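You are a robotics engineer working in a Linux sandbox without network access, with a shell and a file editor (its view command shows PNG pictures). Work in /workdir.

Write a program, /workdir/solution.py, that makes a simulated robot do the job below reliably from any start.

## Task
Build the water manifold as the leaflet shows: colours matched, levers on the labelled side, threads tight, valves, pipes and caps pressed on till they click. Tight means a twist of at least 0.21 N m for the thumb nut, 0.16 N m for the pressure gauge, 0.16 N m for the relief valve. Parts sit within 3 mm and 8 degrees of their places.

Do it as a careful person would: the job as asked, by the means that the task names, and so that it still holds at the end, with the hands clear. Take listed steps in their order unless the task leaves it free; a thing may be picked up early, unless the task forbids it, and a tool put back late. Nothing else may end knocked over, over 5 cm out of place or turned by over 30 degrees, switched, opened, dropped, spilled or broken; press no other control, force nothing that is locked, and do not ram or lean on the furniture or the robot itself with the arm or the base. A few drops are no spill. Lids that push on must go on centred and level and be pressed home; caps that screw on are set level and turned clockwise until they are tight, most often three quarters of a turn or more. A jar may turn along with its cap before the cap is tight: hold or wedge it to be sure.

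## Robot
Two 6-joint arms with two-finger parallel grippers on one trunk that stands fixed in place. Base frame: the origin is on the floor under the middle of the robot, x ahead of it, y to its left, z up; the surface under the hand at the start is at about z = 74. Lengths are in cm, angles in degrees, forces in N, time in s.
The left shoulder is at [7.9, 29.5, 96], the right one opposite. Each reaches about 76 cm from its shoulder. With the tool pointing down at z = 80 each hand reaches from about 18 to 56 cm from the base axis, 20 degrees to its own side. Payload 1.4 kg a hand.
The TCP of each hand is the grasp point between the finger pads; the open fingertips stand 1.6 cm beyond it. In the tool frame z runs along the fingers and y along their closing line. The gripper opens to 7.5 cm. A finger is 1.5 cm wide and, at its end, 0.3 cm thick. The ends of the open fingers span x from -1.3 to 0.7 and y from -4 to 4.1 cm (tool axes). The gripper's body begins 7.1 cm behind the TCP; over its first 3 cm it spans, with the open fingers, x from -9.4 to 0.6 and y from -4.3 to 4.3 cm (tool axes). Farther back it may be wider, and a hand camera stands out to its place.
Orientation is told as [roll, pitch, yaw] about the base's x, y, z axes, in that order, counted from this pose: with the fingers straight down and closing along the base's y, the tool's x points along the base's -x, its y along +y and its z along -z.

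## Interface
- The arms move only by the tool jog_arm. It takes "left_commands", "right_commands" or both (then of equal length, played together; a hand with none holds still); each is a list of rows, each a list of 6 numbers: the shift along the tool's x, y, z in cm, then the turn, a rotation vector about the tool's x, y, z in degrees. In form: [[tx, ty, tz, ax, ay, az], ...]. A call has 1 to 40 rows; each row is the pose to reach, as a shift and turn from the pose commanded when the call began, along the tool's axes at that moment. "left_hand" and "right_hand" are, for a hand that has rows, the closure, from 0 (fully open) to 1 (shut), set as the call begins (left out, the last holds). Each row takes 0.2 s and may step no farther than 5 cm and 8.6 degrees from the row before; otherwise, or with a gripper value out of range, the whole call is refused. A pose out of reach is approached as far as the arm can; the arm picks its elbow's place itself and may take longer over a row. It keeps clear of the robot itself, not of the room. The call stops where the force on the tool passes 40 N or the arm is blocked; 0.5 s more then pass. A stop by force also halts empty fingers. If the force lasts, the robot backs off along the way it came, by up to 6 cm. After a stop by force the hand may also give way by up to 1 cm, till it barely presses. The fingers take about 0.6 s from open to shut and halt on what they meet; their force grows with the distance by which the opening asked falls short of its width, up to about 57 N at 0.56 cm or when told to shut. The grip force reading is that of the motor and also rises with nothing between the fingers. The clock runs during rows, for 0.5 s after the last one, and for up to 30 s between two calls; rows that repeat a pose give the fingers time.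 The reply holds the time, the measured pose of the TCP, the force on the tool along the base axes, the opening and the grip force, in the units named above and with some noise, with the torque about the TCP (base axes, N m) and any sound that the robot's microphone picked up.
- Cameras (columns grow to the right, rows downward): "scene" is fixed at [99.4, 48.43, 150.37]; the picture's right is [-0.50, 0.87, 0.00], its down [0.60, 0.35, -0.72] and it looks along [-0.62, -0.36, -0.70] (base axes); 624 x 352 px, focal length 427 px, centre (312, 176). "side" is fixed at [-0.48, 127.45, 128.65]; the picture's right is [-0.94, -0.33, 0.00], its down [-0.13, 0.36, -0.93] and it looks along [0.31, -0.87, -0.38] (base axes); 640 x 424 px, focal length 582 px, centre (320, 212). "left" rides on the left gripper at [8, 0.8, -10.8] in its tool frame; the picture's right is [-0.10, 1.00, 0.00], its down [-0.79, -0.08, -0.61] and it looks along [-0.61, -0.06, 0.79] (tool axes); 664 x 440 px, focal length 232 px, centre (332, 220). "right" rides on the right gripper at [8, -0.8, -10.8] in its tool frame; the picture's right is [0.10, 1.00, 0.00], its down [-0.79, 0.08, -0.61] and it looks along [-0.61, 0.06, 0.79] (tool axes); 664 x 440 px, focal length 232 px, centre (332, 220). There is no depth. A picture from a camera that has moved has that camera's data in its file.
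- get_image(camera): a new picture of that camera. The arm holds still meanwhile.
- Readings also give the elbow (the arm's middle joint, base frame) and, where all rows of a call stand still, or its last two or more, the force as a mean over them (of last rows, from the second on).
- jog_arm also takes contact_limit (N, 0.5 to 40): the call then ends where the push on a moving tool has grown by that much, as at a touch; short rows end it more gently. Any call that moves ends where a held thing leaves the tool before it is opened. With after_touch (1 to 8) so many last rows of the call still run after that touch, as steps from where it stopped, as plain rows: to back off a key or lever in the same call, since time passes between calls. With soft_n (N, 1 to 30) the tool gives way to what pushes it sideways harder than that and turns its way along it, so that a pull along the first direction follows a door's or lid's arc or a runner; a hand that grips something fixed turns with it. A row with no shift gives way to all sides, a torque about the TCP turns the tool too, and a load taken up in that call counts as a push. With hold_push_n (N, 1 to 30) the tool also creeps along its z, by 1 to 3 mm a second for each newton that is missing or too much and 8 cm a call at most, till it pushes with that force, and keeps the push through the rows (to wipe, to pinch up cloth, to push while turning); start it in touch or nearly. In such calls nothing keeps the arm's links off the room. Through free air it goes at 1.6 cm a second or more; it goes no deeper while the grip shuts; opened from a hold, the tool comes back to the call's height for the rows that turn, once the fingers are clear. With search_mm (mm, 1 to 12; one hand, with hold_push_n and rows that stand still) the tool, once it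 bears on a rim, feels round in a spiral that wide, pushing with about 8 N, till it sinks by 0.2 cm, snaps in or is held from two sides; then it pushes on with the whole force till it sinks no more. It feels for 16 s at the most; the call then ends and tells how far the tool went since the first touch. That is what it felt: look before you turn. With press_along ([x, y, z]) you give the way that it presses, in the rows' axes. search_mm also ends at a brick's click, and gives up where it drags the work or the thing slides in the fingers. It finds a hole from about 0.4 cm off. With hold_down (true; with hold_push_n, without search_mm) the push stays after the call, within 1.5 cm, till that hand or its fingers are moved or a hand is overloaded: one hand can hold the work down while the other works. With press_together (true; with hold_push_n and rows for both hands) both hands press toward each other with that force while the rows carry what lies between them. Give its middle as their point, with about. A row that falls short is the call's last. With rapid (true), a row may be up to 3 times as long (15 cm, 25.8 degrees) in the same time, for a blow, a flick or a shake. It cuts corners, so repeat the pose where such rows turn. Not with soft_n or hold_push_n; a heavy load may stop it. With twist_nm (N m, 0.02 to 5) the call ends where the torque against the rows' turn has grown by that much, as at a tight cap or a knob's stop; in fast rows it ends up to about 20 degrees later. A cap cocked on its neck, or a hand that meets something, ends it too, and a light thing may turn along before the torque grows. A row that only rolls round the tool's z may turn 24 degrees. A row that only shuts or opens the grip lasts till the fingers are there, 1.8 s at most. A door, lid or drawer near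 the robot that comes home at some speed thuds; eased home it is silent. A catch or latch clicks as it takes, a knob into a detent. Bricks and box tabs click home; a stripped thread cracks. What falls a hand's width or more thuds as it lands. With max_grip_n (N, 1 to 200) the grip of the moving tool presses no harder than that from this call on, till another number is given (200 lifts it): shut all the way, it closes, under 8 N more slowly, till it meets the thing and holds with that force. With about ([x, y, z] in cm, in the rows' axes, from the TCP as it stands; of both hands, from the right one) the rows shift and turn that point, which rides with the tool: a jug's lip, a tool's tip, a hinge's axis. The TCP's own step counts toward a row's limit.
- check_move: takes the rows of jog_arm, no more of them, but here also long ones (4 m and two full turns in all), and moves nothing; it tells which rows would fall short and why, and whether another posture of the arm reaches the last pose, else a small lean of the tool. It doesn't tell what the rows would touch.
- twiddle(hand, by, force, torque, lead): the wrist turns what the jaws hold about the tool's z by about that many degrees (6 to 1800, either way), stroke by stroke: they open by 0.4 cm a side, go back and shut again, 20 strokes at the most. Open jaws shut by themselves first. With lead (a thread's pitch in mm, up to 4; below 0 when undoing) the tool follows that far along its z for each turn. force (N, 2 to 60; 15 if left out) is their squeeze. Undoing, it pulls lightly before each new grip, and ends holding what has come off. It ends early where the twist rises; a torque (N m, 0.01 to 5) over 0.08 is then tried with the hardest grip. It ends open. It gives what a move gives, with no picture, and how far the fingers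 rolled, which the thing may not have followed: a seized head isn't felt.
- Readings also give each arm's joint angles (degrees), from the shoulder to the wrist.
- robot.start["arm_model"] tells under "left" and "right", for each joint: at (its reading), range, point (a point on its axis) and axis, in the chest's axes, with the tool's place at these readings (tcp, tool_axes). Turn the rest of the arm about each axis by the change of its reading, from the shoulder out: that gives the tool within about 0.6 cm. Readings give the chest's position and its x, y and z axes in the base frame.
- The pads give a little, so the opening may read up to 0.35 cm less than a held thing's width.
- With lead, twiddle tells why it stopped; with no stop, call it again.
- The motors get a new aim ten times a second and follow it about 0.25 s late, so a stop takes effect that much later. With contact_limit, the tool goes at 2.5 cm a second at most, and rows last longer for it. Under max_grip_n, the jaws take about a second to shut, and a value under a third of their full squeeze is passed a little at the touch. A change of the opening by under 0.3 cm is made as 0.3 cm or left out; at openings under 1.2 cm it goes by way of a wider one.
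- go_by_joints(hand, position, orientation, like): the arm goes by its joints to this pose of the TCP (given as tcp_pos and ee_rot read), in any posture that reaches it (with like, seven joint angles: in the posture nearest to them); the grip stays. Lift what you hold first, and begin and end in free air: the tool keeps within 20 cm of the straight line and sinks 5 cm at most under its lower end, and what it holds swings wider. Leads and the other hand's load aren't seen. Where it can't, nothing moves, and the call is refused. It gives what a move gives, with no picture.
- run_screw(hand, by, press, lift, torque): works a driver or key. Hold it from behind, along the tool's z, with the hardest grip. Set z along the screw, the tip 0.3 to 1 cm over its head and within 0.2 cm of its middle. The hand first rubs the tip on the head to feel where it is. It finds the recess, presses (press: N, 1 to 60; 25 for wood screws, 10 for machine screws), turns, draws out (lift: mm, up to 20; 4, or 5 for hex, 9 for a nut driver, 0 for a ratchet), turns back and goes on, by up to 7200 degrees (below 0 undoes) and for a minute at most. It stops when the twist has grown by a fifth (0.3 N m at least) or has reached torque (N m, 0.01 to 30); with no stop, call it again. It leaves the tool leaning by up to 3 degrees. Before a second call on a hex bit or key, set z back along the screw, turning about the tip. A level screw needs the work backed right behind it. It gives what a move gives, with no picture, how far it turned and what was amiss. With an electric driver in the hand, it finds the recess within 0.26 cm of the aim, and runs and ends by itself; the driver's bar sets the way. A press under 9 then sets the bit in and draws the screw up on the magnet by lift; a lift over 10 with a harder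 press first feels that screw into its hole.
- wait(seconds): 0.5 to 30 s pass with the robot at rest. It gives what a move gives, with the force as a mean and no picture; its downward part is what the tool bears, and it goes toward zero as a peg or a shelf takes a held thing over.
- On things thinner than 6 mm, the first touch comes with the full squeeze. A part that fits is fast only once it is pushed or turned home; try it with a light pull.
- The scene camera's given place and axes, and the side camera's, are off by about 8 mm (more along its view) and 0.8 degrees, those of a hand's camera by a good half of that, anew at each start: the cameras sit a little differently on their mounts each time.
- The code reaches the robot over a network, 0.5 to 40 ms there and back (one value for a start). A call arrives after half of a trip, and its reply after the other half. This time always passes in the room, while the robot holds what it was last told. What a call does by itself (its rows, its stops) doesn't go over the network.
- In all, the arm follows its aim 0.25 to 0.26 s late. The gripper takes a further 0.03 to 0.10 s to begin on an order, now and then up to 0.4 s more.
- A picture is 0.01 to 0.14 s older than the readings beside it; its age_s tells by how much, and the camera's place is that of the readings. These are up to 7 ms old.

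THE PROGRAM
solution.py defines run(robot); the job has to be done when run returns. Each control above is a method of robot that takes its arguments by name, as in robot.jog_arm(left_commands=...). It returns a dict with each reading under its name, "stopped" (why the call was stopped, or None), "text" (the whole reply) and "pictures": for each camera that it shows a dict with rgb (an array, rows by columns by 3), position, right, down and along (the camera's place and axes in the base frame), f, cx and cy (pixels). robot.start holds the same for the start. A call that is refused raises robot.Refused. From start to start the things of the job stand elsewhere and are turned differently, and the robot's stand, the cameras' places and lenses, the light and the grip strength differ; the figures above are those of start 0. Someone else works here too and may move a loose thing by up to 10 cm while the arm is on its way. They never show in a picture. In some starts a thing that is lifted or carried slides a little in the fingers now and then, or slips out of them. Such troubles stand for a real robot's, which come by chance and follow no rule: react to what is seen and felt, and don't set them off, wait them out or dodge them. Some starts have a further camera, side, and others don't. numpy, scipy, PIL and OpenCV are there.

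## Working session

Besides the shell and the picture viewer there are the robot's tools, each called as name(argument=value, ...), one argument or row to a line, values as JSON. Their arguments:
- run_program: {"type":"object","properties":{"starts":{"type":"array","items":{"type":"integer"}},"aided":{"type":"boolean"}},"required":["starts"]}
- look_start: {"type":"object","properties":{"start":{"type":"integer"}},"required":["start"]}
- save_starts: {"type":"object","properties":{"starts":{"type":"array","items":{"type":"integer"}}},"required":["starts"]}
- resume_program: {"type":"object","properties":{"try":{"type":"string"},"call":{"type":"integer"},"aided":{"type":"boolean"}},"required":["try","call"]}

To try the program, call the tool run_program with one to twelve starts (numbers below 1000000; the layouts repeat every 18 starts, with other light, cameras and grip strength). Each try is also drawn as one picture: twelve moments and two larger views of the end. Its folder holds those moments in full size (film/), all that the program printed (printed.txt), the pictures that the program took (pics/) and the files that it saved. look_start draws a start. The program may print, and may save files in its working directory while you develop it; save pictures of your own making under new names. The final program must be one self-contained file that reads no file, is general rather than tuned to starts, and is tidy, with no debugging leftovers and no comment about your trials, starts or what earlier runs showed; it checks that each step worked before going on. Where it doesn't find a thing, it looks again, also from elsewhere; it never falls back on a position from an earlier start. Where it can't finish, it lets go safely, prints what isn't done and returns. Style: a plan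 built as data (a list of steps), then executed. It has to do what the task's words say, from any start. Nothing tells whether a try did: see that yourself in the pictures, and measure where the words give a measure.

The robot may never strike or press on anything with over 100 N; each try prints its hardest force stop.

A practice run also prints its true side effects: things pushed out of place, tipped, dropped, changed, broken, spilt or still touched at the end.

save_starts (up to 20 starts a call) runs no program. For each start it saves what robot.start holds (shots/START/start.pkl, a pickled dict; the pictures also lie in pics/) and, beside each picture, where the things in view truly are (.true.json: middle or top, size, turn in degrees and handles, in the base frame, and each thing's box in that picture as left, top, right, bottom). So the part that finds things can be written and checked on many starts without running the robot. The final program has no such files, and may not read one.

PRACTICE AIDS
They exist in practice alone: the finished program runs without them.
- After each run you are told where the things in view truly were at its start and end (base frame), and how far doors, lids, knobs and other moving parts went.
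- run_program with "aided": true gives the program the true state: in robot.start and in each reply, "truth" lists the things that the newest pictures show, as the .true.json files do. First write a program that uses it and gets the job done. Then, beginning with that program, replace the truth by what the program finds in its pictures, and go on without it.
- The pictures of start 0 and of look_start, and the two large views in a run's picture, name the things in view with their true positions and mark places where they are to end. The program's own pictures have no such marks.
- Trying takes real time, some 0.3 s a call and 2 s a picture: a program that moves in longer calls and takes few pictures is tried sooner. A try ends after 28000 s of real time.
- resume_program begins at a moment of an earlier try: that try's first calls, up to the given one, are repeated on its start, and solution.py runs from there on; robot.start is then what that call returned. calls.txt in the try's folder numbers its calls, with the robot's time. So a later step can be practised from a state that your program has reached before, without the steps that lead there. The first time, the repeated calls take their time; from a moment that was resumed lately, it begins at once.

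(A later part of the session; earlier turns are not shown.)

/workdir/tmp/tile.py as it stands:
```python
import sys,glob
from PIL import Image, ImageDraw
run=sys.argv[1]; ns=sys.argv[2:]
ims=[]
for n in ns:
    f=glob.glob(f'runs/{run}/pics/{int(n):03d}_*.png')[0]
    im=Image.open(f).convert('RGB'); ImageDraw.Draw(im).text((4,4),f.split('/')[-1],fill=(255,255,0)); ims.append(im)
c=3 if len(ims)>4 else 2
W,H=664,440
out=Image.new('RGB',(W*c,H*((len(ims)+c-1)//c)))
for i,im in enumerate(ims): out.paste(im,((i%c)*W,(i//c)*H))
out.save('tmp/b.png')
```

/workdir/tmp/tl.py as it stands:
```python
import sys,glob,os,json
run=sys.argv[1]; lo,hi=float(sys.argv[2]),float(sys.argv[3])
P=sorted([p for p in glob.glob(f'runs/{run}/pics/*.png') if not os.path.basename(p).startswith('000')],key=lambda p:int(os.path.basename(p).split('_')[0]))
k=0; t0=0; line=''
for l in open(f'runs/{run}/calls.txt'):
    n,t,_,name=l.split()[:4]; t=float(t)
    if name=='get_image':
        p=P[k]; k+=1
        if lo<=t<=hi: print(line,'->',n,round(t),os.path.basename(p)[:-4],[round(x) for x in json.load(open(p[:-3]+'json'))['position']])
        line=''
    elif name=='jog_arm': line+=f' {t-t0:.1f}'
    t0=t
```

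```bash
cd /workdir; cat src/35_detect.py
```

```text
# ---------------------------------------------------------------- finding parts

SPINS = pose(rotation=about(Z, -15 * DEG * np.arange(24)))


def lattice(step, count):
    """Level shifts on a square grid, the shortest first."""
    shifts = np.c_[tuple(combinations(*[step * np.arange(-count, count + 1)] * 2, [0]))]
    return shifts[np.argsort(dot(shifts, shifts))]


def likeness(shot, kind, frame, mask, shifts=np.zeros((1, 3))):
    """How much a picture looks like a part at a pose, for each of some shifts of it.

    Gives the agreement (1 at best), the share of the part that is in view, and its area in square cm.
    """
    centre = apply(frame, kind.middle) + shifts.mean(0)
    points, colours, count, area = kind.face(unit(centre - shot.origin) @ frame[:3, :3])
    local = ((apply(frame, points) - shot.origin) @ shot.camera[:3, :3]).astype(np.float32)
    local = local + (shifts @ shot.camera[:3, :3]).astype(np.float32)[:, None]
    columns, rows = shot.cells(shot.centre + shot.focal * local[..., :2] / np.maximum(local[..., 2:], 0.5))
    shown = mask[rows, columns]
    odds = shot.palette.table[colours, shot.shades[rows, columns]] * shown / np.float32(255)
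    seen, spill = shown[:, :count].sum(1) / max(count, 1), odds[:, count:].sum(1) / (shown[:, count:].sum(1) + 1)
    return 2 * odds[:, :count].sum(1) / max(count, 1) - seen * (1 + spill * (0.6 + spill)), seen, area


def best_shots(shots, point, count=3):
    """The few pictures that show a place best."""
    near = point + np.array([[0, 0, 0], [2, 0, 0], [-2, 0, 0], [0, 2, 0], [0, -2, 0], [0, 0, 2]])
    seen = [shot for shot in shots if shot.shows(near).sum() >= 4]
    return sorted(seen, key=lambda shot: size(point - shot.origin) ** 2 / max(shot.origin[2] - point[2], 1)
                  + 5 * (~shot.shows(near)).sum())[:count]


def postures(kind, tumbled):
    """The ways in which a part may rest, each with its middle over the origin.

    Unless they have tumbled, squat parts stand and no part is upside down.
    """
    count = 90 if kind is BAR else 16
    for rest in [rest for rest in kind.rests if tumbled or rest[2, 2] > (0.99 if kind.squat else -0.5)]:
        level = abs(rest[2, 2]) > 0.99
        for yaw in np.arange(1 if level and not kind.keyed else count) * 2 * math.pi / count:
            yield pose(rotation=about(Z, yaw)) @ rest


def polish(shot, kind, frame, mask):
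    """Slides and turns a part on its floor till the picture fits best."""
    level = abs(frame[2, 2]) > 0.99 and not kind.keyed
    for step in (0.25, 0.12):
        shifts = lattice(step, 2)
        turns = [0] if level else step / kind.reach * np.array([0, -1, 1, -2, 2])
        frames = [swing(about(Z, yaw), apply(frame, kind.middle)) @ frame for yaw in turns]
        scores = np.array([likeness(shot, kind, each, mask, shifts)[0] for each in frames])
        best, shift = np.unravel_index(scores.argmax(), scores.shape)
        frame = shifted(frames[best], shifts[shift])
    return frame


def turn_lever(shot, kind, frame, mask):
    """Turns a valve about its axis till its lever is where the picture shows it. Other parts stay as they are."""
    if kind not in VALVES.values():
        return frame
    turns = np.arange(-60, 61, 5) * DEG
    frames = frame @ pose(rotation=about(Z, turns))
    return frames[np.argmax([likeness(shot, kind, each, mask)[0][0] for each in frames] - 0.15 * abs(turns))]


class Sighting:
    """A part as it may be seen in some pictures. Each picture's pose is a little off, so each has its own frame."""

    def __init__(self, kind, frame, shot, shots, masks):
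        self.kind, self.frames = kind, {shot: polish(shot, kind, frame, masks[shot])}
        frame, shifts = self.frames[shot], lattice(0.25, 4)
        for other in best_shots(shots, apply(frame, kind.middle)):
            if other is not shot:
                scores = likeness(other, kind, frame, masks[other], shifts)[0] - 0.15 * dot(shifts, shifts)
                self.frames[other] = shifted(frame, shifts[scores.argmax()])
        self.part, self.edges = Part(kind, frame), None
        self.weigh(masks)

    def weigh(self, masks):
        agreement, seen, area = np.array([np.hstack(likeness(shot, self.kind, frame, masks[shot]))
                                          for shot, frame in self.frames.items()]).T
        self.share = agreement.sum() / max(seen.sum(), 0.8, 0.5 * len(seen))
        self.worth = max(self.share, 0) * area.mean() * (1 if self.edges is None else 0.2 + 0.8 * self.edges)
        self.worth *= 0.75 if self.kind.propped(self.part.frame) else 1 if self.part.frame[2, 2] > 0.9 else 0.9
        if self.kind.squat:
            centres = np.array([apply(frame, self.kind.middle)[:2] for frame in self.frames.values()])
            distance = np.mean([size(shot.origin - self.part.centre) for shot in self.frames])
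            self.worth /= 1 + centres.var(0).sum() / (0.025 * distance) ** 2

    def trace(self, masks, others):
        """Fits the part to its edges in each picture and notes how many of them are where they should be."""
        fits = {shot: refine([shot], self.kind.solids, frame, rest_spread(self.kind, frame, up=0.2), others, (3, 1.5))
                for shot, frame in self.frames.items()}
        self.edges = sum(fit.hits for fit in fits.values()) / (1 + sum(fit.total for fit in fits.values()))
        self.frames = {shot: fit.frame for shot, fit in fits.items()}
        self.part.frame = self.frames[best_shots(self.frames, self.part.centre)[0] if len(fits) > 1 else next(iter(fits))]
        self.weigh(masks)


def proposals(shots, kind, places, masks, tumbled):
    """Likely sightings of a part with its middle over some of these places."""
    found, frames = [], list(postures(kind, tumbled))
    tiles = np.unique(np.floor(places[:, :2] / 6), axis=0, return_inverse=True)[1].ravel()
    for tile in np.unique(tiles):
        shifts = places[tiles == tile]
        for shot in best_shots(shots, shifts.mean(0) + Z, 2):
            scores = np.array([likeness(shot, kind, frame, masks[shot], shifts)[0] for frame in frames])
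            for _ in range(4):
                best, shift = np.unravel_index(scores.argmax(), scores.shape)
                if scores[best, shift] < 0.1:
                    break
                found.append(Sighting(kind, shifted(frames[best], shifts[shift]), shot, shots, masks))
                alike = np.array([frame[:3, 2] @ frames[best][:3, 2] > 0.5 and (frame[:3, 0] @ frames[best][:3, 0] > 0.3
                                                                               or not kind.keyed) for frame in frames])
                scores[np.ix_(alike, np.linalg.norm(shifts - shifts[shift], axis=1) < 1.8)] = -1
    return found


def propped_proposals(shots, kind, places, masks, others):
    """Likely sightings of a part that leans on something, in pictures taken from all round some places."""
    found, shifts = [], np.vstack([places, places + 0.6 * Z])
    frames = [pose(rotation=about(Z, yaw * DEG)) @ kind.resting(tilt, spin) for tilt in range(15, 180, 15)
              for spin in range(0, 360, 30 if kind.keyed else 360) for yaw in range(0, 360, 20)]
    scores = np.array([sum(likeness(shot, kind, frame, masks[shot], shifts)[0] for shot in shots) for frame in frames])
    for best in np.argsort(-scores.max(1))[:12]:
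        frame = shifted(frames[best], shifts[scores[best].argmax()])
        spread = carried(spreads(10, 10, 0.3, 0.3), apply(frame, kind.middle), frame[:3, 3])
        fit = refine(shots, kind.solids, frame, spread, others, (8, 5, 3))
        found.append(Sighting(kind, fit.frame, shots[1], shots, masks))
    return found


def hints(shots, masks, colour, places):
    """Which places of a level grid have this colour somewhere above them."""
    best = 0
    for height in (1.0, 2.2, 3.6):
        points = places + Z * height
        shown = np.array([shot.shows(points, masks[shot]) & (np.linalg.norm(points - shot.origin, axis=-1) < 45)
                          for shot in shots])
        odds = np.array([shot.odds_at(colour, shot.project(points)) for shot in shots])
        best = np.maximum(best, (odds * shown).sum(0) / np.maximum(shown.sum(0), 1))
    return best > 0.35


def overlap(first, second):
    """Whether two parts' solids run deep into each other."""
    if size(first.centre - second.centre) > first.kind.reach + second.kind.reach:
        return False
    for a, b in ((first, second), (second, first)):
        points = apply(inverse(b.frame) @ a.frame, np.vstack([a.kind.skin, a.kind.middle]))
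        if min(solid.distance(points).min() for solid in b.kind.solids) < -0.55:
            return True
    return False


def find_parts(shots, scene, area, tumbled, propped=None):
    """Looks for the missing parts in the area that some places span. One kind may be sought in any pose at all."""
    cell, known, wanted = 0.45, scene.parts, scene.missing()
    places = np.stack(np.meshgrid(*(np.arange(area[:, k].min() - 1, area[:, k].max() + 1, cell) for k in (0, 1)), [0],
                                  indexing="ij"), -1)[:, :, 0]
    places[..., 2] = scene.floor(places)
    others = [part.body for part in known] + scene.leaflet + [scene.beam]
    masks = {shot: shot.open * (1 - shot.cover(others)) for shot in shots}
    colours = {kind: {solid.colour for solid in kind.solids} - {SHINY} for kind in wanted}
    apart = {colour: cell * ndimage.distance_transform_edt(~hints(shots, masks, colour, places))
             for colour in set().union(*colours.values())}
    candidates = []
    for kind in wanted:
        distances = np.sort([apart[colour] for colour in colours[kind]], axis=0)
        near = (distances[0] < 0.5) & (distances[:2].max(0) < kind.reach - 0.3)
        if kind is BAR:
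            near = (apart[BRIGHT] < 0.4) & (apart[COPPER] < 5)
        candidates += proposals(shots, kind, places[near], masks, tumbled)
        if kind is propped and near.any():
            candidates += propped_proposals(shots, kind, places[near], masks, others)
    found = []
    while candidates := [each for each in candidates if each.share > 0.25]:
        best = max(candidates, key=lambda each: each.worth)
        part = best.part
        if sum(each.kind is part.kind for each in found) >= wanted[part.kind] or any(
                overlap(part, other) for other in [*known, *found]):
            candidates.remove(best)
            continue
        if best.edges is None:
            best.trace(masks, [each.body for each in [*known, *found]])
            continue
        candidates.remove(best)
        log('  found', part.kind.name, part.centre, part.frame[2, 2].round(2), round(best.share, 2), round(best.edges, 2))
        for shot in shots:
            masks[shot] = masks[shot] * (1 - shot.cover([(part.kind.solids, best.frames.get(shot, part.frame))]))
        for each in candidates:
            if size(each.part.centre - part.centre) < each.kind.reach + part.kind.reach + 4:
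                each.weigh(masks)
        part.edges, part.unsure = best.edges, best.edges < 0.5 or tumbled and part.kind is not BAR
        found.append(part)
    return found


def clear_view(shot, scene, part):
    """The pixels of a picture in which nothing can stand before a part."""
    nearer = [other.body for other in scene.parts
              if size(other.centre - shot.origin) < size(part.centre - shot.origin) - 1]
    return shot.open * (1 - shot.cover(nearer + [scene.beam] * int(shot.origin[0] < part.centre[0])))


def track(shots, scene, part, slack=1.2, edges=0.6):
    """Corrects a resting part's pose by close pictures. Gives whether it is there, or None if it is out of view.

    Where its colours do not show, as in the fingers' shade, this share of its edges has to.
    """
    kind, others = part.kind, [scene.beam, *scene.bodies(part)]
    mask, shifts = clear_view(shots[-1], scene, part), lattice(slack / 5, 5)
    agreement, seen, _ = likeness(shots[-1], kind, part.frame, mask, shifts)
    if seen[0] < 0.5:
        return None
    found = polish(shots[-1], kind, shifted(part.frame, shifts[(agreement - 0.1 * dot(shifts, shifts)).argmax()]), mask)
    good = []
    for frame in (part.frame, found):
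        fit = refine(shots, kind.solids, frame, rest_spread(kind, frame, up=0.3), others, (5, 3, 2, 1.5))
        agreement, seen, _ = likeness(shots[-1], kind, fit.frame, mask)
        log('  track', kind.name, (agreement[0] / max(seen[0], 0.5)).round(2), round(fit.share, 2), fit.hits, tw(part.frame, fit.frame)) if size(part.centre - shots[-1].origin) < 23 and slack != 1.0 else 0
        if fit.share > (0.35 if agreement[0] > 0.2 * seen[0] else edges):
            good.append((fit.share + 0.5 * agreement[0], fit.frame))
    if good:
        frame = max(good, key=lambda each: each[0])[1]
        part.frame = pose(frame[:3, 3], (part.frame if part.mounted else frame)[:3, :3])
    return bool(good)


def second_thought(shot, scene, part):
    """Gives a part another colour or turns it round if a close picture fits that better. Tells if it did."""
    kind, frame = part.kind, part.frame
    if kind.squat or kind.propped(frame):
        return False
    family = next((list(kinds.values()) for kinds in (VALVES, PIPES) if kind in kinds.values()), [kind])
    if abs(frame[2, 2]) < 0.5:
        frames = [frame, frame @ swing(about(X, math.pi), kind.middle) if kind.keyed
                  else swing(about(Z, math.pi), part.centre) @ frame]
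    else:
        frames = frame @ SPINS if kind.keyed else [frame]
    mask = clear_view(shot, scene, part)
    rivals = [(other, each if kind.keyed else polish(shot, other, each, mask)) for other in family for each in frames]
    scores = np.array([likeness(shot, other, each, mask)[0][0] + likeness(shot, LEVERS.get(other, other), each, mask)[0][0]
                       for other, each in rivals]) / 2
    log('  rivals', scores.reshape(len(family), -1).max(1), scores.reshape(len(family), -1)[family.index(kind)][:4]) if len(scores) > 1 else 0
    if scores.max() < max(scores[family.index(kind) * len(frames)] + 0.1, 0.3):
        return False
    part.kind, part.frame = rivals[scores.argmax()]
    return True


def cap_is_reversed(shots, cap):
    """Whether the end of a cap that should be shut shows the dark of its bore, or the open end does not."""
    ring, votes = turned(SPINS[:, :3, :3], X), []
    for shot, (height, outward) in itertools.product(shots, ((0, -1), (CAP.height, 1))):
        fit = refine([shot], CAP.solids, cap.frame, rest_spread(CAP, cap.frame), (), (6, 4, 2.5, 1.5))
        facing = outward * fit.frame[:3, 2] @ unit(shot.origin - cap.centre)
        if fit.share > 0.5 and facing > 0.4:
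            points = apply(fit.frame, np.array([0.3, 0.55, 1.0, 1.15])[:, None, None] * ring + height * Z)
            light = np.log(shot.sample(shot.rgb, shot.project(points)).mean(-1) + 4)
            hollow = np.median(light[2:].max(0)) - np.median(light[:2])
            log('   hollow', outward, round(facing, 2), round(hollow, 2), round(fit.share, 2))
            votes.append(outward * (hollow - (0.5 if outward > 0 else 0.2)))
    return sum(votes) > 0


def nut_is_reversed(shots, nut):
    """Whether the dark of a level nut's bore belies its pose: upside down, it lies a collar's height over the disc."""
    ring, higher = 0.2 * turned(SPINS[:, :3, :3], X), 0.0
    for shot in shots:
        fit = refine([shot], NUT.solids[:1], nut.frame, rest_spread(NUT, nut.frame), (), (8, 6, 4, 2.5, 1.5))
        face = apply(fit.frame, NUT.solids[0].centre) + Z * (NUT.height - NUT_COLLAR) / 2
        points = face + np.outer([0, NUT_COLLAR], Z)[:, None] + ring
        light = np.log(shot.sample(shot.rgb, shot.project(points)).mean(-1) + 4).mean(1)
        higher += (light[0] - light[1]) * (fit.share > 0.5)
    return abs(nut.frame[2, 2]) > 0.99 and higher * nut.frame[2, 2] > 0.5


def rest_spread(kind, frame, across=0.4, up=0.12):
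    """How far a resting part may be from a rough pose."""
    upright = abs(frame[2, 2]) > 0.99
    spin = 2 if kind is BAR else 12
    spread = spreads(4 if kind.propped(frame) else 0.3, 0.01 if upright and not kind.keyed else spin, across, up)
    return carried(spread, apply(frame, kind.middle), frame[:3, 3])
```

```bash
cd /workdir; ./py tmp/tl.py 044_start169 1500 1650 | cut -c1-20 >/dev/null; ./py tmp/tile.py 044_start169 954 958 965 968 984 987 991 1020 1024
```

```text
(no output)
```

View /workdir/tmp/b.png

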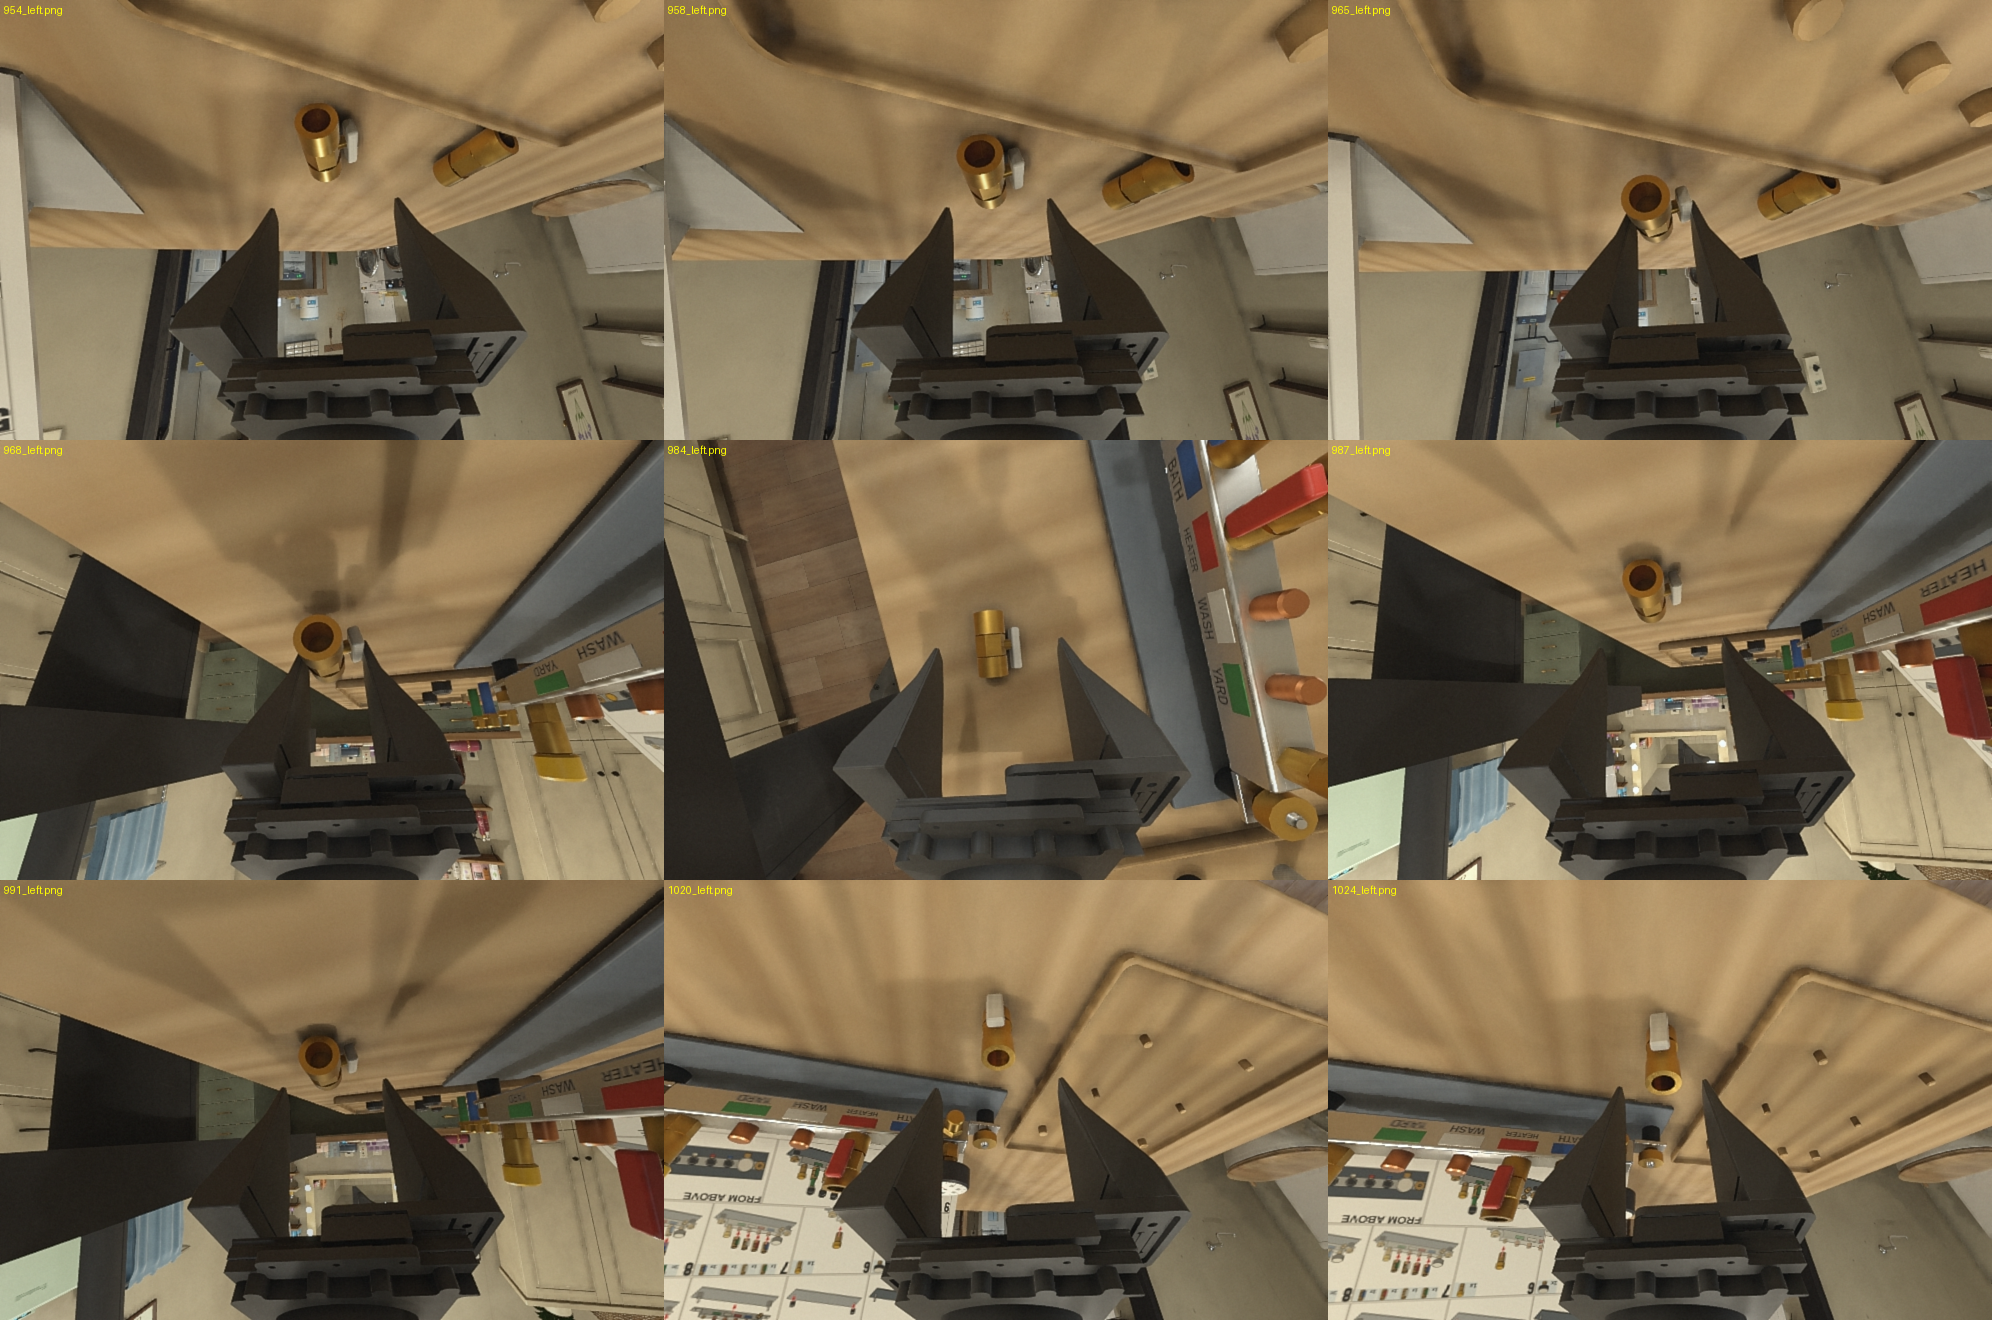

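```bash
cd /workdir; ./py tmp/tl.py 044_start171 640 1243 | cut -c1-200
```

```text
 0.9 0.7 0.8 0.8 0.8 0.7 1.0 0.7 0.9 2.4 2.3 2.6 2.5 2.5 2.6 2.6 2.6 2.5 2.5 2.6 2.6 2.6 2.5 3.2 2.5 2.6 2.5 2.5 2.6 2.5 2.6 2.5 2.6 2.6 2.5 2.6 2.5 2.8 2.7 2.6 2.5 2.5 2.6 2.5 2.7 2.5 2.6 2.6 2.9 2.6
 9.9 -> 427 688 473_left [23, 42, 91]
 1.1 0.8 0.7 -> 432 692 478_left [23, 42, 89]
 1.2 0.8 1.3 1.5 1.3 1.2 1.7 -> 441 702 487_left [23, 42, 95]
 2.8 -> 444 705 490_left [20, 39, 103]
 2.6 -> 447 709 493_left [33, 20, 98]
 4.3 -> 450 714 497_left [33, 44, 100]
 1.9 -> 453 717 500_left [37, 40, 98]
 2.2 -> 456 720 503_left [28, 38, 98]
 4.0 -> 459 726 506_left [24, 45, 89]
 3.5 -> 462 730 509_left [18, 32, 90]
 3.5 -> 465 735 512_left [26, 22, 87]
 14.3 2.7 -> 469 753 517_left [23, 42, 91]
 1.1 -> 472 755 520_left [23, 42, 89]
 1.3 1.5 1.5 1.0 -> 478 761 526_left [23, 42, 92]
 6.4 -> 481 769 529_left [23, 2, 90]
 0.8 0.7 0.8 0.7 0.7 0.8 0.7 0.8 0.9 1.2 1.3 2.8 6.0 5.0 -> 497 793 546_right [24, -11, 94]
 1.1 0.7 -> 501 796 550_right [24, -11, 90]
 1.0 1.6 1.5 1.0 -> 507 802 556_right [24, -11, 92]
 3.7 1.2 1.7 3.2 -> 513 813 562_left [19, 41, 109]
 4.8 -> 516 819 565_left [32, 12, 96]
 1.6 -> 519 821 568_left [32, 9, 93]
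 5.0 -> 522 827 571_right [19, -40, 109]
 3.9 -> 525 832 574_right [32, -4, 100]
 2.2 -> 528 836 578_right [23, -11, 102]
 4.2 -> 531 841 581_right [16, -21, 96]
 5.8 -> 534 848 584_right [26, -12, 86]
 5.3 -> 537 854 587_right [22, -25, 90]
 3.3 -> 540 858 590_right [30, -36, 87]
 11.6 -> 543 871 593_right [28, -31, 92]
 1.5 0.8 -> 547 874 597_right [29, -31, 89]
 1.3 0.7 0.8 0.7 0.9 1.0 1.7 5.9 -> 557 888 608_right [23, -13, 86]
 3.7 -> 560 893 611_right [18, -24, 91]
 3.7 -> 563 898 614_right [30, -36, 87]
 8.8 -> 566 908 617_right [29, -31, 92]
 1.3 0.7 -> 570 911 621_right [29, -31, 89]
 1.3 0.7 0.7 0.8 0.7 0.9 1.0 1.7 5.9 -> 581 925 633_right [23, -13, 86]
 3.7 -> 584 930 636_right [18, -24, 91]
 3.7 -> 587 935 639_right [30, -36, 87]
 12.6 -> 590 948 642_right [29, -31, 92]
 1.3 -> 593 951 645_right [29, -31, 89]
 1.3 0.7 0.7 0.8 0.9 1.0 1.7 5.9 -> 603 965 655_right [23, -13, 86]
 3.8 -> 606 970 658_right [18, -24, 91]
 3.7 -> 609 974 662_right [30, -36, 87]
 14.8 -> 612 990 665_right [29, -31, 92]
 1.3 0.7 -> 616 993 669_right [29, -31, 89]
 1.2 0.8 0.7 0.7 1.0 0.9 1.8 5.9 -> 626 1007 679_right [23, -13, 86]
 3.9 -> 629 1012 682_right [18, -24, 91]
 3.7 -> 632 1017 685_right [30, -36, 87]
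 12.8 -> 635 1031 689_right [29, -31, 92]
 1.3 -> 638 1033 692_right [29, -31, 89]
 1.3 0.7 0.8 0.7 1.0 0.9 1.8 6.2 -> 648 1048 702_right [23, -13, 86]
 3.7 -> 651 1052 705_right [18, -24, 91]
 3.7 -> 654 1057 708_right [30, -36, 87]
 12.7 -> 657 1071 711_right [29, -31, 92]
 1.3 0.7 -> 661 1074 715_right [29, -31, 89]
 1.2 0.7 0.8 0.7 0.9 1.0 1.7 5.9 -> 671 1088 726_right [23, -13, 86]
 3.7 -> 674 1093 729_right [18, -24, 91]
 3.7 -> 677 1098 732_right [30, -36, 87]
 12.9 -> 680 1112 735_right [29, -31, 92]
 1.3 0.7 -> 684 1115 739_right [29, -31, 89]
 1.2 0.8 0.7 0.8 0.9 0.9 1.8 5.9 -> 694 1129 749_right [23, -13, 86]
 3.7 -> 697 1134 752_right [18, -24, 91]
 3.7 -> 700 1138 755_right [30, -36, 87]
 12.3 -> 703 1152 759_right [29, -31, 92]
 1.2 0.7 -> 707 1155 763_right [29, -31, 89]
 1.2 0.8 0.7 0.9 1.0 1.7 5.8 -> 716 1168 772_right [23, -13, 86]
 3.7 -> 719 1173 775_right [18, -24, 91]
 3.6 -> 722 1177 778_right [30, -36, 87]
 11.5 -> 725 1190 781_right [29, -31, 92]
 1.3 0.7 -> 729 1193 785_right [29, -31, 89]
 1.2 0.8 0.7 0.7 1.0 0.9 1.8 6.3 -> 739 1207 795_right [23, -13, 86]
 3.8 -> 742 1212 799_right [18, -24, 91]
 3.6 -> 745 1217 802_right [30, -36, 87]
 12.2 -> 748 1230 805_right [29, -31, 92]
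 1.2 0.8 -> 752 1233 809_right [29, -31, 89]
```

```bash
cd /workdir; cat src/45_scene.py src/70_plan.py
```

```text
# ---------------------------------------------------------------- what stands on the table

@dataclass(eq=False)
class Part:
    kind: Kind
    frame: np.ndarray
    mounted: bool = False
    clicked: bool = False
    unsure: bool = False
    edges: float = 1.0

    @property
    def centre(self):
        return apply(self.frame, self.kind.middle)

    @property
    def body(self):
        return self.kind.solids, self.frame


class Obstacles:
    """A floor and some (solids, pose) pairs, ready for tests of clearance."""

    def __init__(self, bodies, floor=TABLE):
        self.planes, self.boxes, self.floor = [], [], floor
        for solids, frame in bodies:
            for solid in solids:
                corners = apply(frame, solid.corners)
                self.planes.append(solid.planes @ inverse(frame))
                self.boxes.append([corners.min(0), corners.max(0)])
        self.boxes = np.array(self.boxes).reshape(-1, 2, 3)

    def gap(self, spheres, enough=1.5):
        """The least distance from some balls to any obstacle, up to what is enough."""
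        centres, radii = spheres[:, :3], spheres[:, 3]
        least = min(enough, (centres[:, 2] - radii).min() - self.floor)
        low, high = centres - (radii + enough)[:, None], centres + (radii + enough)[:, None]
        for k in np.flatnonzero((self.boxes[:, 0] < high.max(0)).all(1) & (self.boxes[:, 1] > low.min(0)).all(1)):
            near = np.flatnonzero(low[:, 2] < self.boxes[k, 1, 2])
            near = near[(low[near] < self.boxes[k, 1]).all(1) & (high[near] > self.boxes[k, 0]).all(1)]
            if len(near):
                planes = self.planes[k]
                least = min(least, ((centres[near] @ planes[:, :3].T + planes[:, 3]).max(1) - radii[near]).min())
        return least


OWN_BODY = Obstacles([(KEPT_OUT, np.eye(4))], floor=0.0)


def placed(frames, spheres):
    """Balls given in a frame's axes, for one frame or for many."""
    frames = frames.reshape(-1, 4, 4)
    centres = spheres[:, :3] @ frames[:, :3, :3].swapaxes(1, 2) + frames[:, None, :3, 3]
    return np.c_[centres.reshape(-1, 3), np.tile(spheres[:, 3], len(frames))]


class Scene:
    """All that is known to stand on the table."""

    def __init__(self):
        self.plate, self.trunk, self.leaflet, self.trays, self.parts = None, np.eye(4), [], {}, []
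        self.surveyed, self.leaflet_seen = False, False

    @property
    def beam(self):
        """The robot's body as it may hide things from a camera."""
        return TRUNK, shifted(self.trunk, (0.8, 0, 0.4))

    def way_up(self, tool):
        """The way, 1 cm high, on which the fingers leave a pose and come to it. It slants near the robot's beam."""
        out = self.trunk[:3, 0] - tool[:3, 1] * (tool[:3, 1] @ self.trunk[:3, 0])
        return Z + out * [0.6, 0.6, 0] * (apply(inverse(self.trunk), tool[:3, 3])[0] < BEAM_FRONT + 3.5)

    def missing(self):
        """How many parts of each kind are not known to be anywhere."""
        counts = {kind: count - sum(part.kind is kind for part in self.parts) for kind, count in STOCK.items()}
        return {kind: count for kind, count in counts.items() if count > 0}

    def forget(self, part):
        self.parts = [other for other in self.parts if other is not part]

    def ground(self, part):
        """Raises a loose part that was measured too low, so that it rests on its floor."""
        lowest = apply(part.frame, part.kind.corners)[:, 2].min()
        part.frame = shifted(part.frame, Z * max(self.floor(part.centre[None])[0] - lowest, 0))

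    def move_plate(self, frame):
        for part in self.parts:
            if part.mounted:
                part.frame = frame @ inverse(self.plate) @ part.frame
        self.plate = frame

    def fixtures(self):
        found = [] if self.plate is None else [(PLATE + STUDS, self.plate)]
        return found + self.leaflet + [(TRAY + PEGS[side], frame) for side, frame in self.trays.items()]

    def bodies(self, *skip):
        return [part.body for part in self.parts if part not in skip]

    def obstacles(self, *skip, wary=False):
        """What may be in the way. A wary move also keeps over all that could stand unseen on the table."""
        unseen = [(UNSEEN, np.eye(4))] if wary or not self.surveyed else []
        return Obstacles([(TRUNK, self.trunk), *unseen, *self.fixtures(), *self.bodies(*skip)])

    def floor(self, places):
        """The height of what a loose thing would stand on."""
        height = np.full(places.shape[:-1], TABLE)
        stands = [(self.plate, PLATE_WIDTH, PLATE_LENGTH, PLATE_TOP),
                  *[(frame, TRAY_LENGTH, TRAY_WIDTH, TRAY_FLOOR) for frame in self.trays.values()]]
        for frame, length, width, top in stands:
            local = (places[..., :2] - frame[:2, 3]) @ frame[:2, :2]
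            height[(abs(local) < [length / 2, width / 2]).all(-1)] = TABLE + top
        return height


# ---------------------------------------------------------------- choosing arms, grasps and stops on the way

TIP_CORNERS = np.array([(0.65, 0, FINGERTIP), (-0.72, 0, FINGERTIP)])
LOWEST = hand_balls(4.0)[ConvexHull(hand_balls(4.0)[:, :3]).vertices]
SKEW, STEEP_SKEW = 0.2, 0.45


@dataclass(eq=False)
class Grasp:
    """A pose of the tool in a part's axes, with the grip it serves and the opening that clears the part."""
    frame: np.ndarray
    grip: Grip
    span: float


@functools.cache
def grasps_of(kind):
    """The grasps in which nothing but the finger pads touches the part."""
    found, skin = [], np.vstack([solid.skin(0.25) for solid in kind.solids])
    skin = skin if kind.keyed else np.vstack([skin, apply(SPINS[2], skin)])
    for grip in kind.grips:
        leans = [0] if grip.endwise else [lean for lean in range(-175, 181, 5)
                                          if grip.leans[0] <= abs(lean) <= grip.leans[1]]
        for spin, lean, roll in itertools.product(grip.turns, leans, (90, -90) if grip.endwise else [0]):
            frame = tool_pose((0, 0, grip.height), spin * DEG, lean * DEG, roll * DEG)
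            sideways = frame[:3, 1] * np.sign(frame[0, 1]) * grip.offset
            frame = shifted(frame, sideways - frame[:3, 2] * (FINGERTIP - grip.depth) - frame[:3, 0] * PAD_MIDDLE)
            if abs(lean) > 40:
                inward = unit(frame[:3, 2] * [1, 1, 0])
                frame = shifted(frame, -inward * max((apply(frame, TIP_CORNERS) @ inward).max() - grip.depth - 0.1, 0))
            points = apply(inverse(frame), skin)
            points[:, 1] = abs(points[:, 1])
            beyond = points[points[:, 1] > grip.width / 2 + grip.bulge] - Y * grip.width / 2
            if all((solid.distance(beyond + shift * X) > 0).all() for solid in FINGER_ROOM for shift in (-0.2, 0.2)):
                found.append(Grasp(frame, grip, grip.width if kind is BAR else 2 * points[:, 1].max()))
    return found


def stances(kind, frame):
    """All poses in which a part looks the same as in this one."""
    return frame[..., None, :, :] @ (SPINS[:1] if kind.keyed else SPINS)


def reach_costs(arm, tools, rises, skew=SKEW):
    """About what it costs the arm to stand at these heights over each pose; infinite where it cannot.

    The skew is how steep the fingers' closing line may be.
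    """
    costs = np.full(tools.shape[:-2], np.inf, np.float32)
    likely = (abs(tools[..., 2, 1]) < skew) & (tools[..., 2, 2] < 0.2)
    lowest = (tools[likely][:, 2, :3] @ LOWEST[:, :3].T - LOWEST[:, 3]).min(-1) + tools[likely][:, 2, 3]
    likely[likely] = lowest > TABLE + 0.1
    if likely.any():
        tools = tools[likely]
        usual = arm.solve(arm.calibration.foot @ tool_pose((42, 12 * arm.sign, 79), pitch=-15 * DEG))
        links = inverse(arm.calibration.arm_error(usual)) @ tools @ inverse(arm.link_to_tool)
        joints = np.array([arm.chain.backward(shifted(links, rise * Z)) for rise in rises])
        margin = arm.chain.margin(joints).min(0)
        costs[likely] = np.where(margin > 3.5 * DEG, 2 * np.exp(-margin / (5 * DEG))
                                 + leaning(tools) ** 2 + 6 * abs(tools[:, 2, 1])
                                 + 0.08 * np.nan_to_num(joints[0, :, 5]) ** 2, np.inf)
    return costs


def astride_rim(scene, tool, width):
    """Whether the fingers would catch a tray's rim as they shut from this opening."""
    tips = apply(tool, TIP_CORNERS[:, None] + np.outer([-0.5, 0.5], Y) * width)
    in_tray = scene.floor(tips) == TABLE + TRAY_FLOOR
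    return ((in_tray[:, 0] != in_tray[:, 1]) & (tips[..., 2].min(1) < TABLE + TRAY_RIM + 0.1)).any()


def room(arm, tool, width, obstacles, rise):
    """The hand's least gap on its way up from a pose; below zero if it touches there or cannot reach."""
    up = arm.scene.way_up(tool)
    joints = arm.solve(shifted(tool, [0 * up, rise / 2 * up, rise * up]))
    if arm.chain.margin(joints).min() < 3 * DEG or astride_rim(arm.scene, tool, width):
        return -1.0
    spheres = arm.balls_at(joints[0], width)
    if obstacles.gap(spheres, 0.1) < 0.08 or (own := arm.own_gap(joints, width)) < 0.1:
        return -1.0
    swept = np.vstack([spheres + [*height * up, 0] for height in np.arange(0.7, rise + 0.7, 0.8)])
    return min(obstacles.gap(swept, 1.0), 0.15 + 0.6 * own)


@dataclass
class Carry:
    """One carry of a part, or a mere shove with open fingers. The poses are the part's, turned as the grasp needs it."""
    part: Part
    arm: Arm
    grasp: Grasp
    start: np.ndarray
    end: np.ndarray
    final: bool = False
    shove: bool = False


class HemmedIn(Trouble):
    """No hand finds room round a loose part."""


def free_spots(arms, scene, part):
    """A few places on the bare table at which a part may be set down: before the plate, and near each arm."""
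    spots = apply(scene.plate, np.c_[tuple(combinations(np.arange(-20, 10, 1.5), np.arange(-54, 55, 1.5), [0]))])
    spots[:, 2] = scene.floor(spots)
    spots = spots[spots[:, 2] < TABLE + PLATE_TOP - 0.1]
    obstacles, radius = scene.obstacles(part), part.kind.reach + 1.2
    ring = turned(about(Z, np.arange(16) * math.pi / 8), X * radius)
    around = np.vstack([balls(np.vstack([ring, ring * 0.65, ring * 0.3]) + 0.7 * Z, 0.3), [[0, 0, radius + 2, radius]]])
    wishes = [apply(scene.plate, (x, y, 0)) for x, y in [(-11, 0), (-11, 9), (-11, -9), (-16, 0)]]
    wishes += [apply(arm.calibration.foot, (x, y * arm.sign, TABLE)) for arm in arms for x, y in [(30, 8), (38, 30)]]
    chosen = []
    for wish in wishes:
        for spot in spots[np.argsort(np.linalg.norm(spots - wish, axis=1))[:150]]:
            if all(size(spot - other) > 3.5 for other in chosen) and obstacles.gap(around + [*spot, 0], 0.4) > 0.3:
                chosen.append(spot)
                break
    return chosen


def free_stops(arms, scene, part):
    """Poses in which a part may be set down on its way.

    The table leaves the hand too little room for a quarter turn, so a squat part may be left to tip the last bit itself.
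    """
    kind, obstacles = part.kind, scene.obstacles(part)
    if kind is BAR:
        frames = [scene.plate @ pose(-back * X) for back in (7.5, 10, 13, 16)]
        return [frame for frame in frames if obstacles.gap(placed(frame, balls(kind.skin + 0.5 * Z, 0))) > 0.4]
    rests = [rest for rest in kind.rests if rest[2, 2] > -0.5]
    rests += [kind.resting(tilt) for tilt in (10, 100) if kind.squat and part.frame[2, 2] < 0.5]
    frames = [pose(rotation=about(Z, yaw * DEG)) @ rest for rest in rests
              for yaw in (range(0, 360, 20) if kind.keyed or abs(rest[2, 2]) < 0.99 else [0])]
    return [shifted(frame, spot) for spot in free_spots(arms, scene, part) for frame in frames]


def unsteady(kind, frames):
    """Whether a part that is let go in these poses may tip or roll."""
    return kind.squat & (abs(frames[..., 2, 2]) < 0.99) | (kind in PIPES.values()) & (frames[..., 2, 2] > 0.9)


def plan_stop(arms, scene, arm):
    """Where the arm can set down the part that it holds, as it holds it."""
    part, obstacles = arm.held, scene.obstacles(arm.held)
    poses = stances(part.kind, np.array(free_stops(arms, scene, part))).reshape(-1, 4, 4)
    tools = poses @ inverse(arm.hold)
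    costs = reach_costs(arm, tools, [0, 5]) + 2.0 * unsteady(part.kind, poses)
    for k in np.argsort(costs)[:min(np.isfinite(costs).sum(), 200)]:
        if room(arm, tools[k], min(arm.width + 1, OPEN), obstacles, 5.0) > 0.2:
            return poses[k]
    raise Trouble(f"the {arm.side} arm finds no place to set the {part.kind.name} down")


def skew_for(part):
    return STEEP_SKEW if part.kind.propped(part.frame) else SKEW


def first_grasps(arms, part, skew=STEEP_SKEW):
    """The ways in which an arm reaches a part where it lies, cheapest first, as the arm, the grasp and the part's pose."""
    grasps, starts = grasps_of(part.kind), stances(part.kind, part.frame)
    tools = starts @ np.array([grasp.frame for grasp in grasps])[:, None]
    costs = np.array([reach_costs(arm, tools, [0, 5], skew) for arm in arms]) + [[grasp.grip.cost] for grasp in grasps]
    order = np.transpose(np.unravel_index(np.argsort(costs, None)[:np.isfinite(costs).sum()], costs.shape))
    return [(arms[side], grasps[grasp], starts[stance]) for side, grasp, stance in order[:1500]]


def grasp_room(arm, grasp, frame, obstacles):
    return room(arm, frame @ grasp.frame, min(grasp.span + 0.8, OPEN), obstacles, 5.0)


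def plan_aside(arms, scene, part, away_from):
    """How to move a part to the open table just as it lies, well away from a point; None if that cannot be done."""
    obstacles = scene.obstacles(part)
    spots = [spot for spot in free_spots(arms, scene, part) if size(spot - away_from) > 9]
    roomy = (option for option in first_grasps(arms, part) if spots and grasp_room(*option, obstacles) > 0.1)
    for arm, grasp, start in itertools.islice(roomy, 20):
        level = shifted(start, -np.r_[part.centre[:2], apply(start, part.kind.corners)[:, 2].min()])
        ends = np.vstack([shifted(SPINS @ level, spot) for spot in spots])
        costs = reach_costs(arm, ends @ grasp.frame, [0, 5], STEEP_SKEW)
        for end in ends[np.argsort(costs)[:min(np.isfinite(costs).sum(), 30)]]:
            if grasp_room(arm, grasp, end, obstacles) > 0.2:
                return Carry(part, arm, grasp, start, end)
    return None


def plan_clearing(arms, scene, part):
    """How to take away a loose neighbour that is in the hand's way to a part; None if that would not help."""
    loose = [other for other in scene.parts if not other.mounted and other is not part]
    fixed, near = scene.obstacles(part, *loose), [other for other in loose if size(other.centre - part.centre) < 14]
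    roomy = (option for option in first_grasps(arms, part, skew_for(part)) if grasp_room(*option, fixed) > 0.1)
    hindrances = [[other for other in near if grasp_room(*option, Obstacles([other.body], 0.0)) < 0.5]
                  for option in itertools.islice(roomy, 30)]
    if not all(hindrances):
        return None
    carries = (plan_aside(arms, scene, other, part.centre) for other in dict.fromkeys(sum(sorted(hindrances, key=len), [])))
    return next(filter(None, carries), None)


def plan_shove(arms, scene, part):
    """How to push a hemmed-in part into the open, with the fingertips over the trays' rim; None if that cannot be done."""
    obstacles = scene.obstacles(part)
    core = balls(apply(part.frame, Z * np.linspace(0.5, part.kind.height - 0.5, 6)[:, None]), 0.4)
    for (arm, grasp, start), far in itertools.product(first_grasps(arms, part), (3.5, -3.5)):
        tool, width = start @ grasp.frame, min(grasp.span + 0.8, OPEN)
        push = far * unit(tool[:3, 1] * [1, 1, 0])
        raised = shifted(tool, Z * max(TABLE + TRAY_RIM + 0.25 - apply(tool, TIP_CORNERS)[:, 2].min(), 0))
        if (all(obstacles.gap(core + [*share * push, 0]) > 0 for share in (0.2, 0.4, 0.7, 1))
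                and all(room(arm, shifted(raised, share * push), width, obstacles, 4.0) > 0.1 for share in (0, 0.5, 1))):
            return Carry(part, arm, Grasp(inverse(start) @ raised, grasp.grip, grasp.span), start,
                         shifted(start, push), shove=True)
    return None


def plan_carry(arms, scene, part, goal, joint, shunned):
    """The first carry on the cheapest way that brings a part to its goal, by way of stops on the table if need be.

    At the goal the hand needs the room and the strength that the joint asks. The shunned poses of the tool, each with
    its arm and with 0 for the start or 1 for the goal, are those that have failed; poses like them cost more.
    """
    kind, obstacles, rise, stroke = part.kind, scene.obstacles(part), joint.rise + 1.5, joint.spins
    grasps = grasps_of(kind)
    frames, extra = np.array([grasp.frame for grasp in grasps]), np.float32([grasp.grip.cost for grasp in grasps])

    def priced(poses, rises, skew=SKEW):
        tools = stances(kind, np.array(poses))[:, None] @ frames[:, None]
        return np.stack([reach_costs(arm, tools, rises, skew) + extra[:, None] / 2 for arm in arms], 1)

    failures = 0 if part.mounted else sum(node == 0 for _, node, _ in shunned)
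    if failures > 1 and (carry := plan_clearing(arms, scene, part)):
        return carry
    if failures % 3 == 2 and abs(part.frame[2, 2]) < 0.5 and (carry := plan_shove(arms, scene, part)):
        return carry
    poses = [part.frame, goal]
    costs = np.vstack([priced([part.frame], [0, 5], skew_for(part)), priced([goal], [0, 3 if part.mounted else rise])])
    costs[1] = np.mean([np.roll(costs[1], -k, -1) for k in range(stroke + 1)], 0) * 2
    costs[1] += [np.nan_to_num(joint.strain(arm, stances(kind, goal) @ frames[:, None], goal[:3, 3])) for arm in arms]
    for arm, node, tool in shunned:
        alike = np.einsum("...ij,ij", (stances(kind, poses[node]) @ frames[:, None])[..., :3, :3], tool[:3, :3]) > 2.8
        costs[node] += 0.8 * alike * (node == 0)
        costs[node, arms.index(arm)] += 0.8 * alike
    checked = set()

    def holds(node, side, grasp):
        """Puts the hand's room into a grasp's cost at a place. Gives whether the cost stays as it was."""
        entry = (node, side, grasp, costs[node, side, grasp].argmin())
        if entry in checked:
            return True
        checked.add(entry)
        tools = stances(kind, poses[node])[(entry[3] + np.arange(stroke + 1 if node == 1 else 1)) % 24] @ frames[grasp]
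        width, gap = min(grasps[grasp].span + (0.5 if node == 1 else 0.8), OPEN), 1.0
        for tool, height in zip(tools, [rise if node == 1 else 5.0] + [0.5] * stroke):
            gap = min(gap, room(arms[side], tool, width, obstacles, height)) if gap > 0 else gap
        costs[entry] += np.inf if gap < 0.08 else (1 - gap) ** 2 + 6 * math.exp(-gap / 0.2) * (gap < 1)
        return gap >= 1

    for hops, limit in [(1, np.inf)] if part.mounted else [(1, 5.0), (5, np.inf)]:
        if hops > 1:
            poses += free_stops(arms, scene, part)
            costs = np.vstack([costs, *[priced([stop], [2.5]) + np.float32(2 * unsteady(kind, stop)) for stop in poses[2:]]])
        least = costs.min(-1).reshape(len(poses), -1)
        for _ in range(4000):
            total, way = cheapest_way(least, hops)
            if not total < limit:
                break
            entries = [(node, *divmod(link, len(grasps))) for a, link, b in way for node in (a, b)]
            if all([holds(*entry) for entry in entries]):
                (_, side, grasp), (node, _, _) = entries[:2]
                start, end = (stances(kind, poses[k])[costs[k, side, grasp].argmin()] for k in (0, node))
                return Carry(part, arms[side], grasps[grasp], start, end, node == 1)
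            for node, side, grasp in entries:
                least[node, side * len(grasps) + grasp] = costs[node, side, grasp].min()
        log_plan(costs, hops, len(checked))
    if part.mounted or not np.isfinite(costs[1]).any():
        raise Trouble(f"no arm can bring the {kind.name} to its place")
    carry = plan_aside(arms, scene, part, part.centre) or plan_clearing(arms, scene, part) or plan_shove(arms, scene, part)
    if carry is None:
        raise HemmedIn(f"no hand can get at the {kind.name}")
    return carry


def cheapest_way(costs, hops):
    """The cheapest chain of (place, grasp, place) from place 0 to place 1, given each grasp's cost at each place."""
    reached, trail, best = np.r_[0.0, np.full(len(costs) - 1, np.inf)], [], (np.inf, [])
    while len(trail) < hops and reached.min() < best[0]:
        taken = reached[:, None] + costs
        put = taken.min(0) + costs
        trail.append((taken.argmin(0), put.argmin(1)))
        reached = put.min(1)
        if reached[1] < best[0]:
            way, node = [], 1
            for sources, links in trail[::-1]:
                way.insert(0, (sources[links[node]], links[node], node))
                node = way[0][0]
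            best = (reached[1], way)
        reached[:2] = np.inf
        reached += 3.0
    return best
```

```bash
cd /workdir; ./py tmp/tile.py 044_start171 581 584 587 590 593 597 608 611 621
```

```text
(no output)
```

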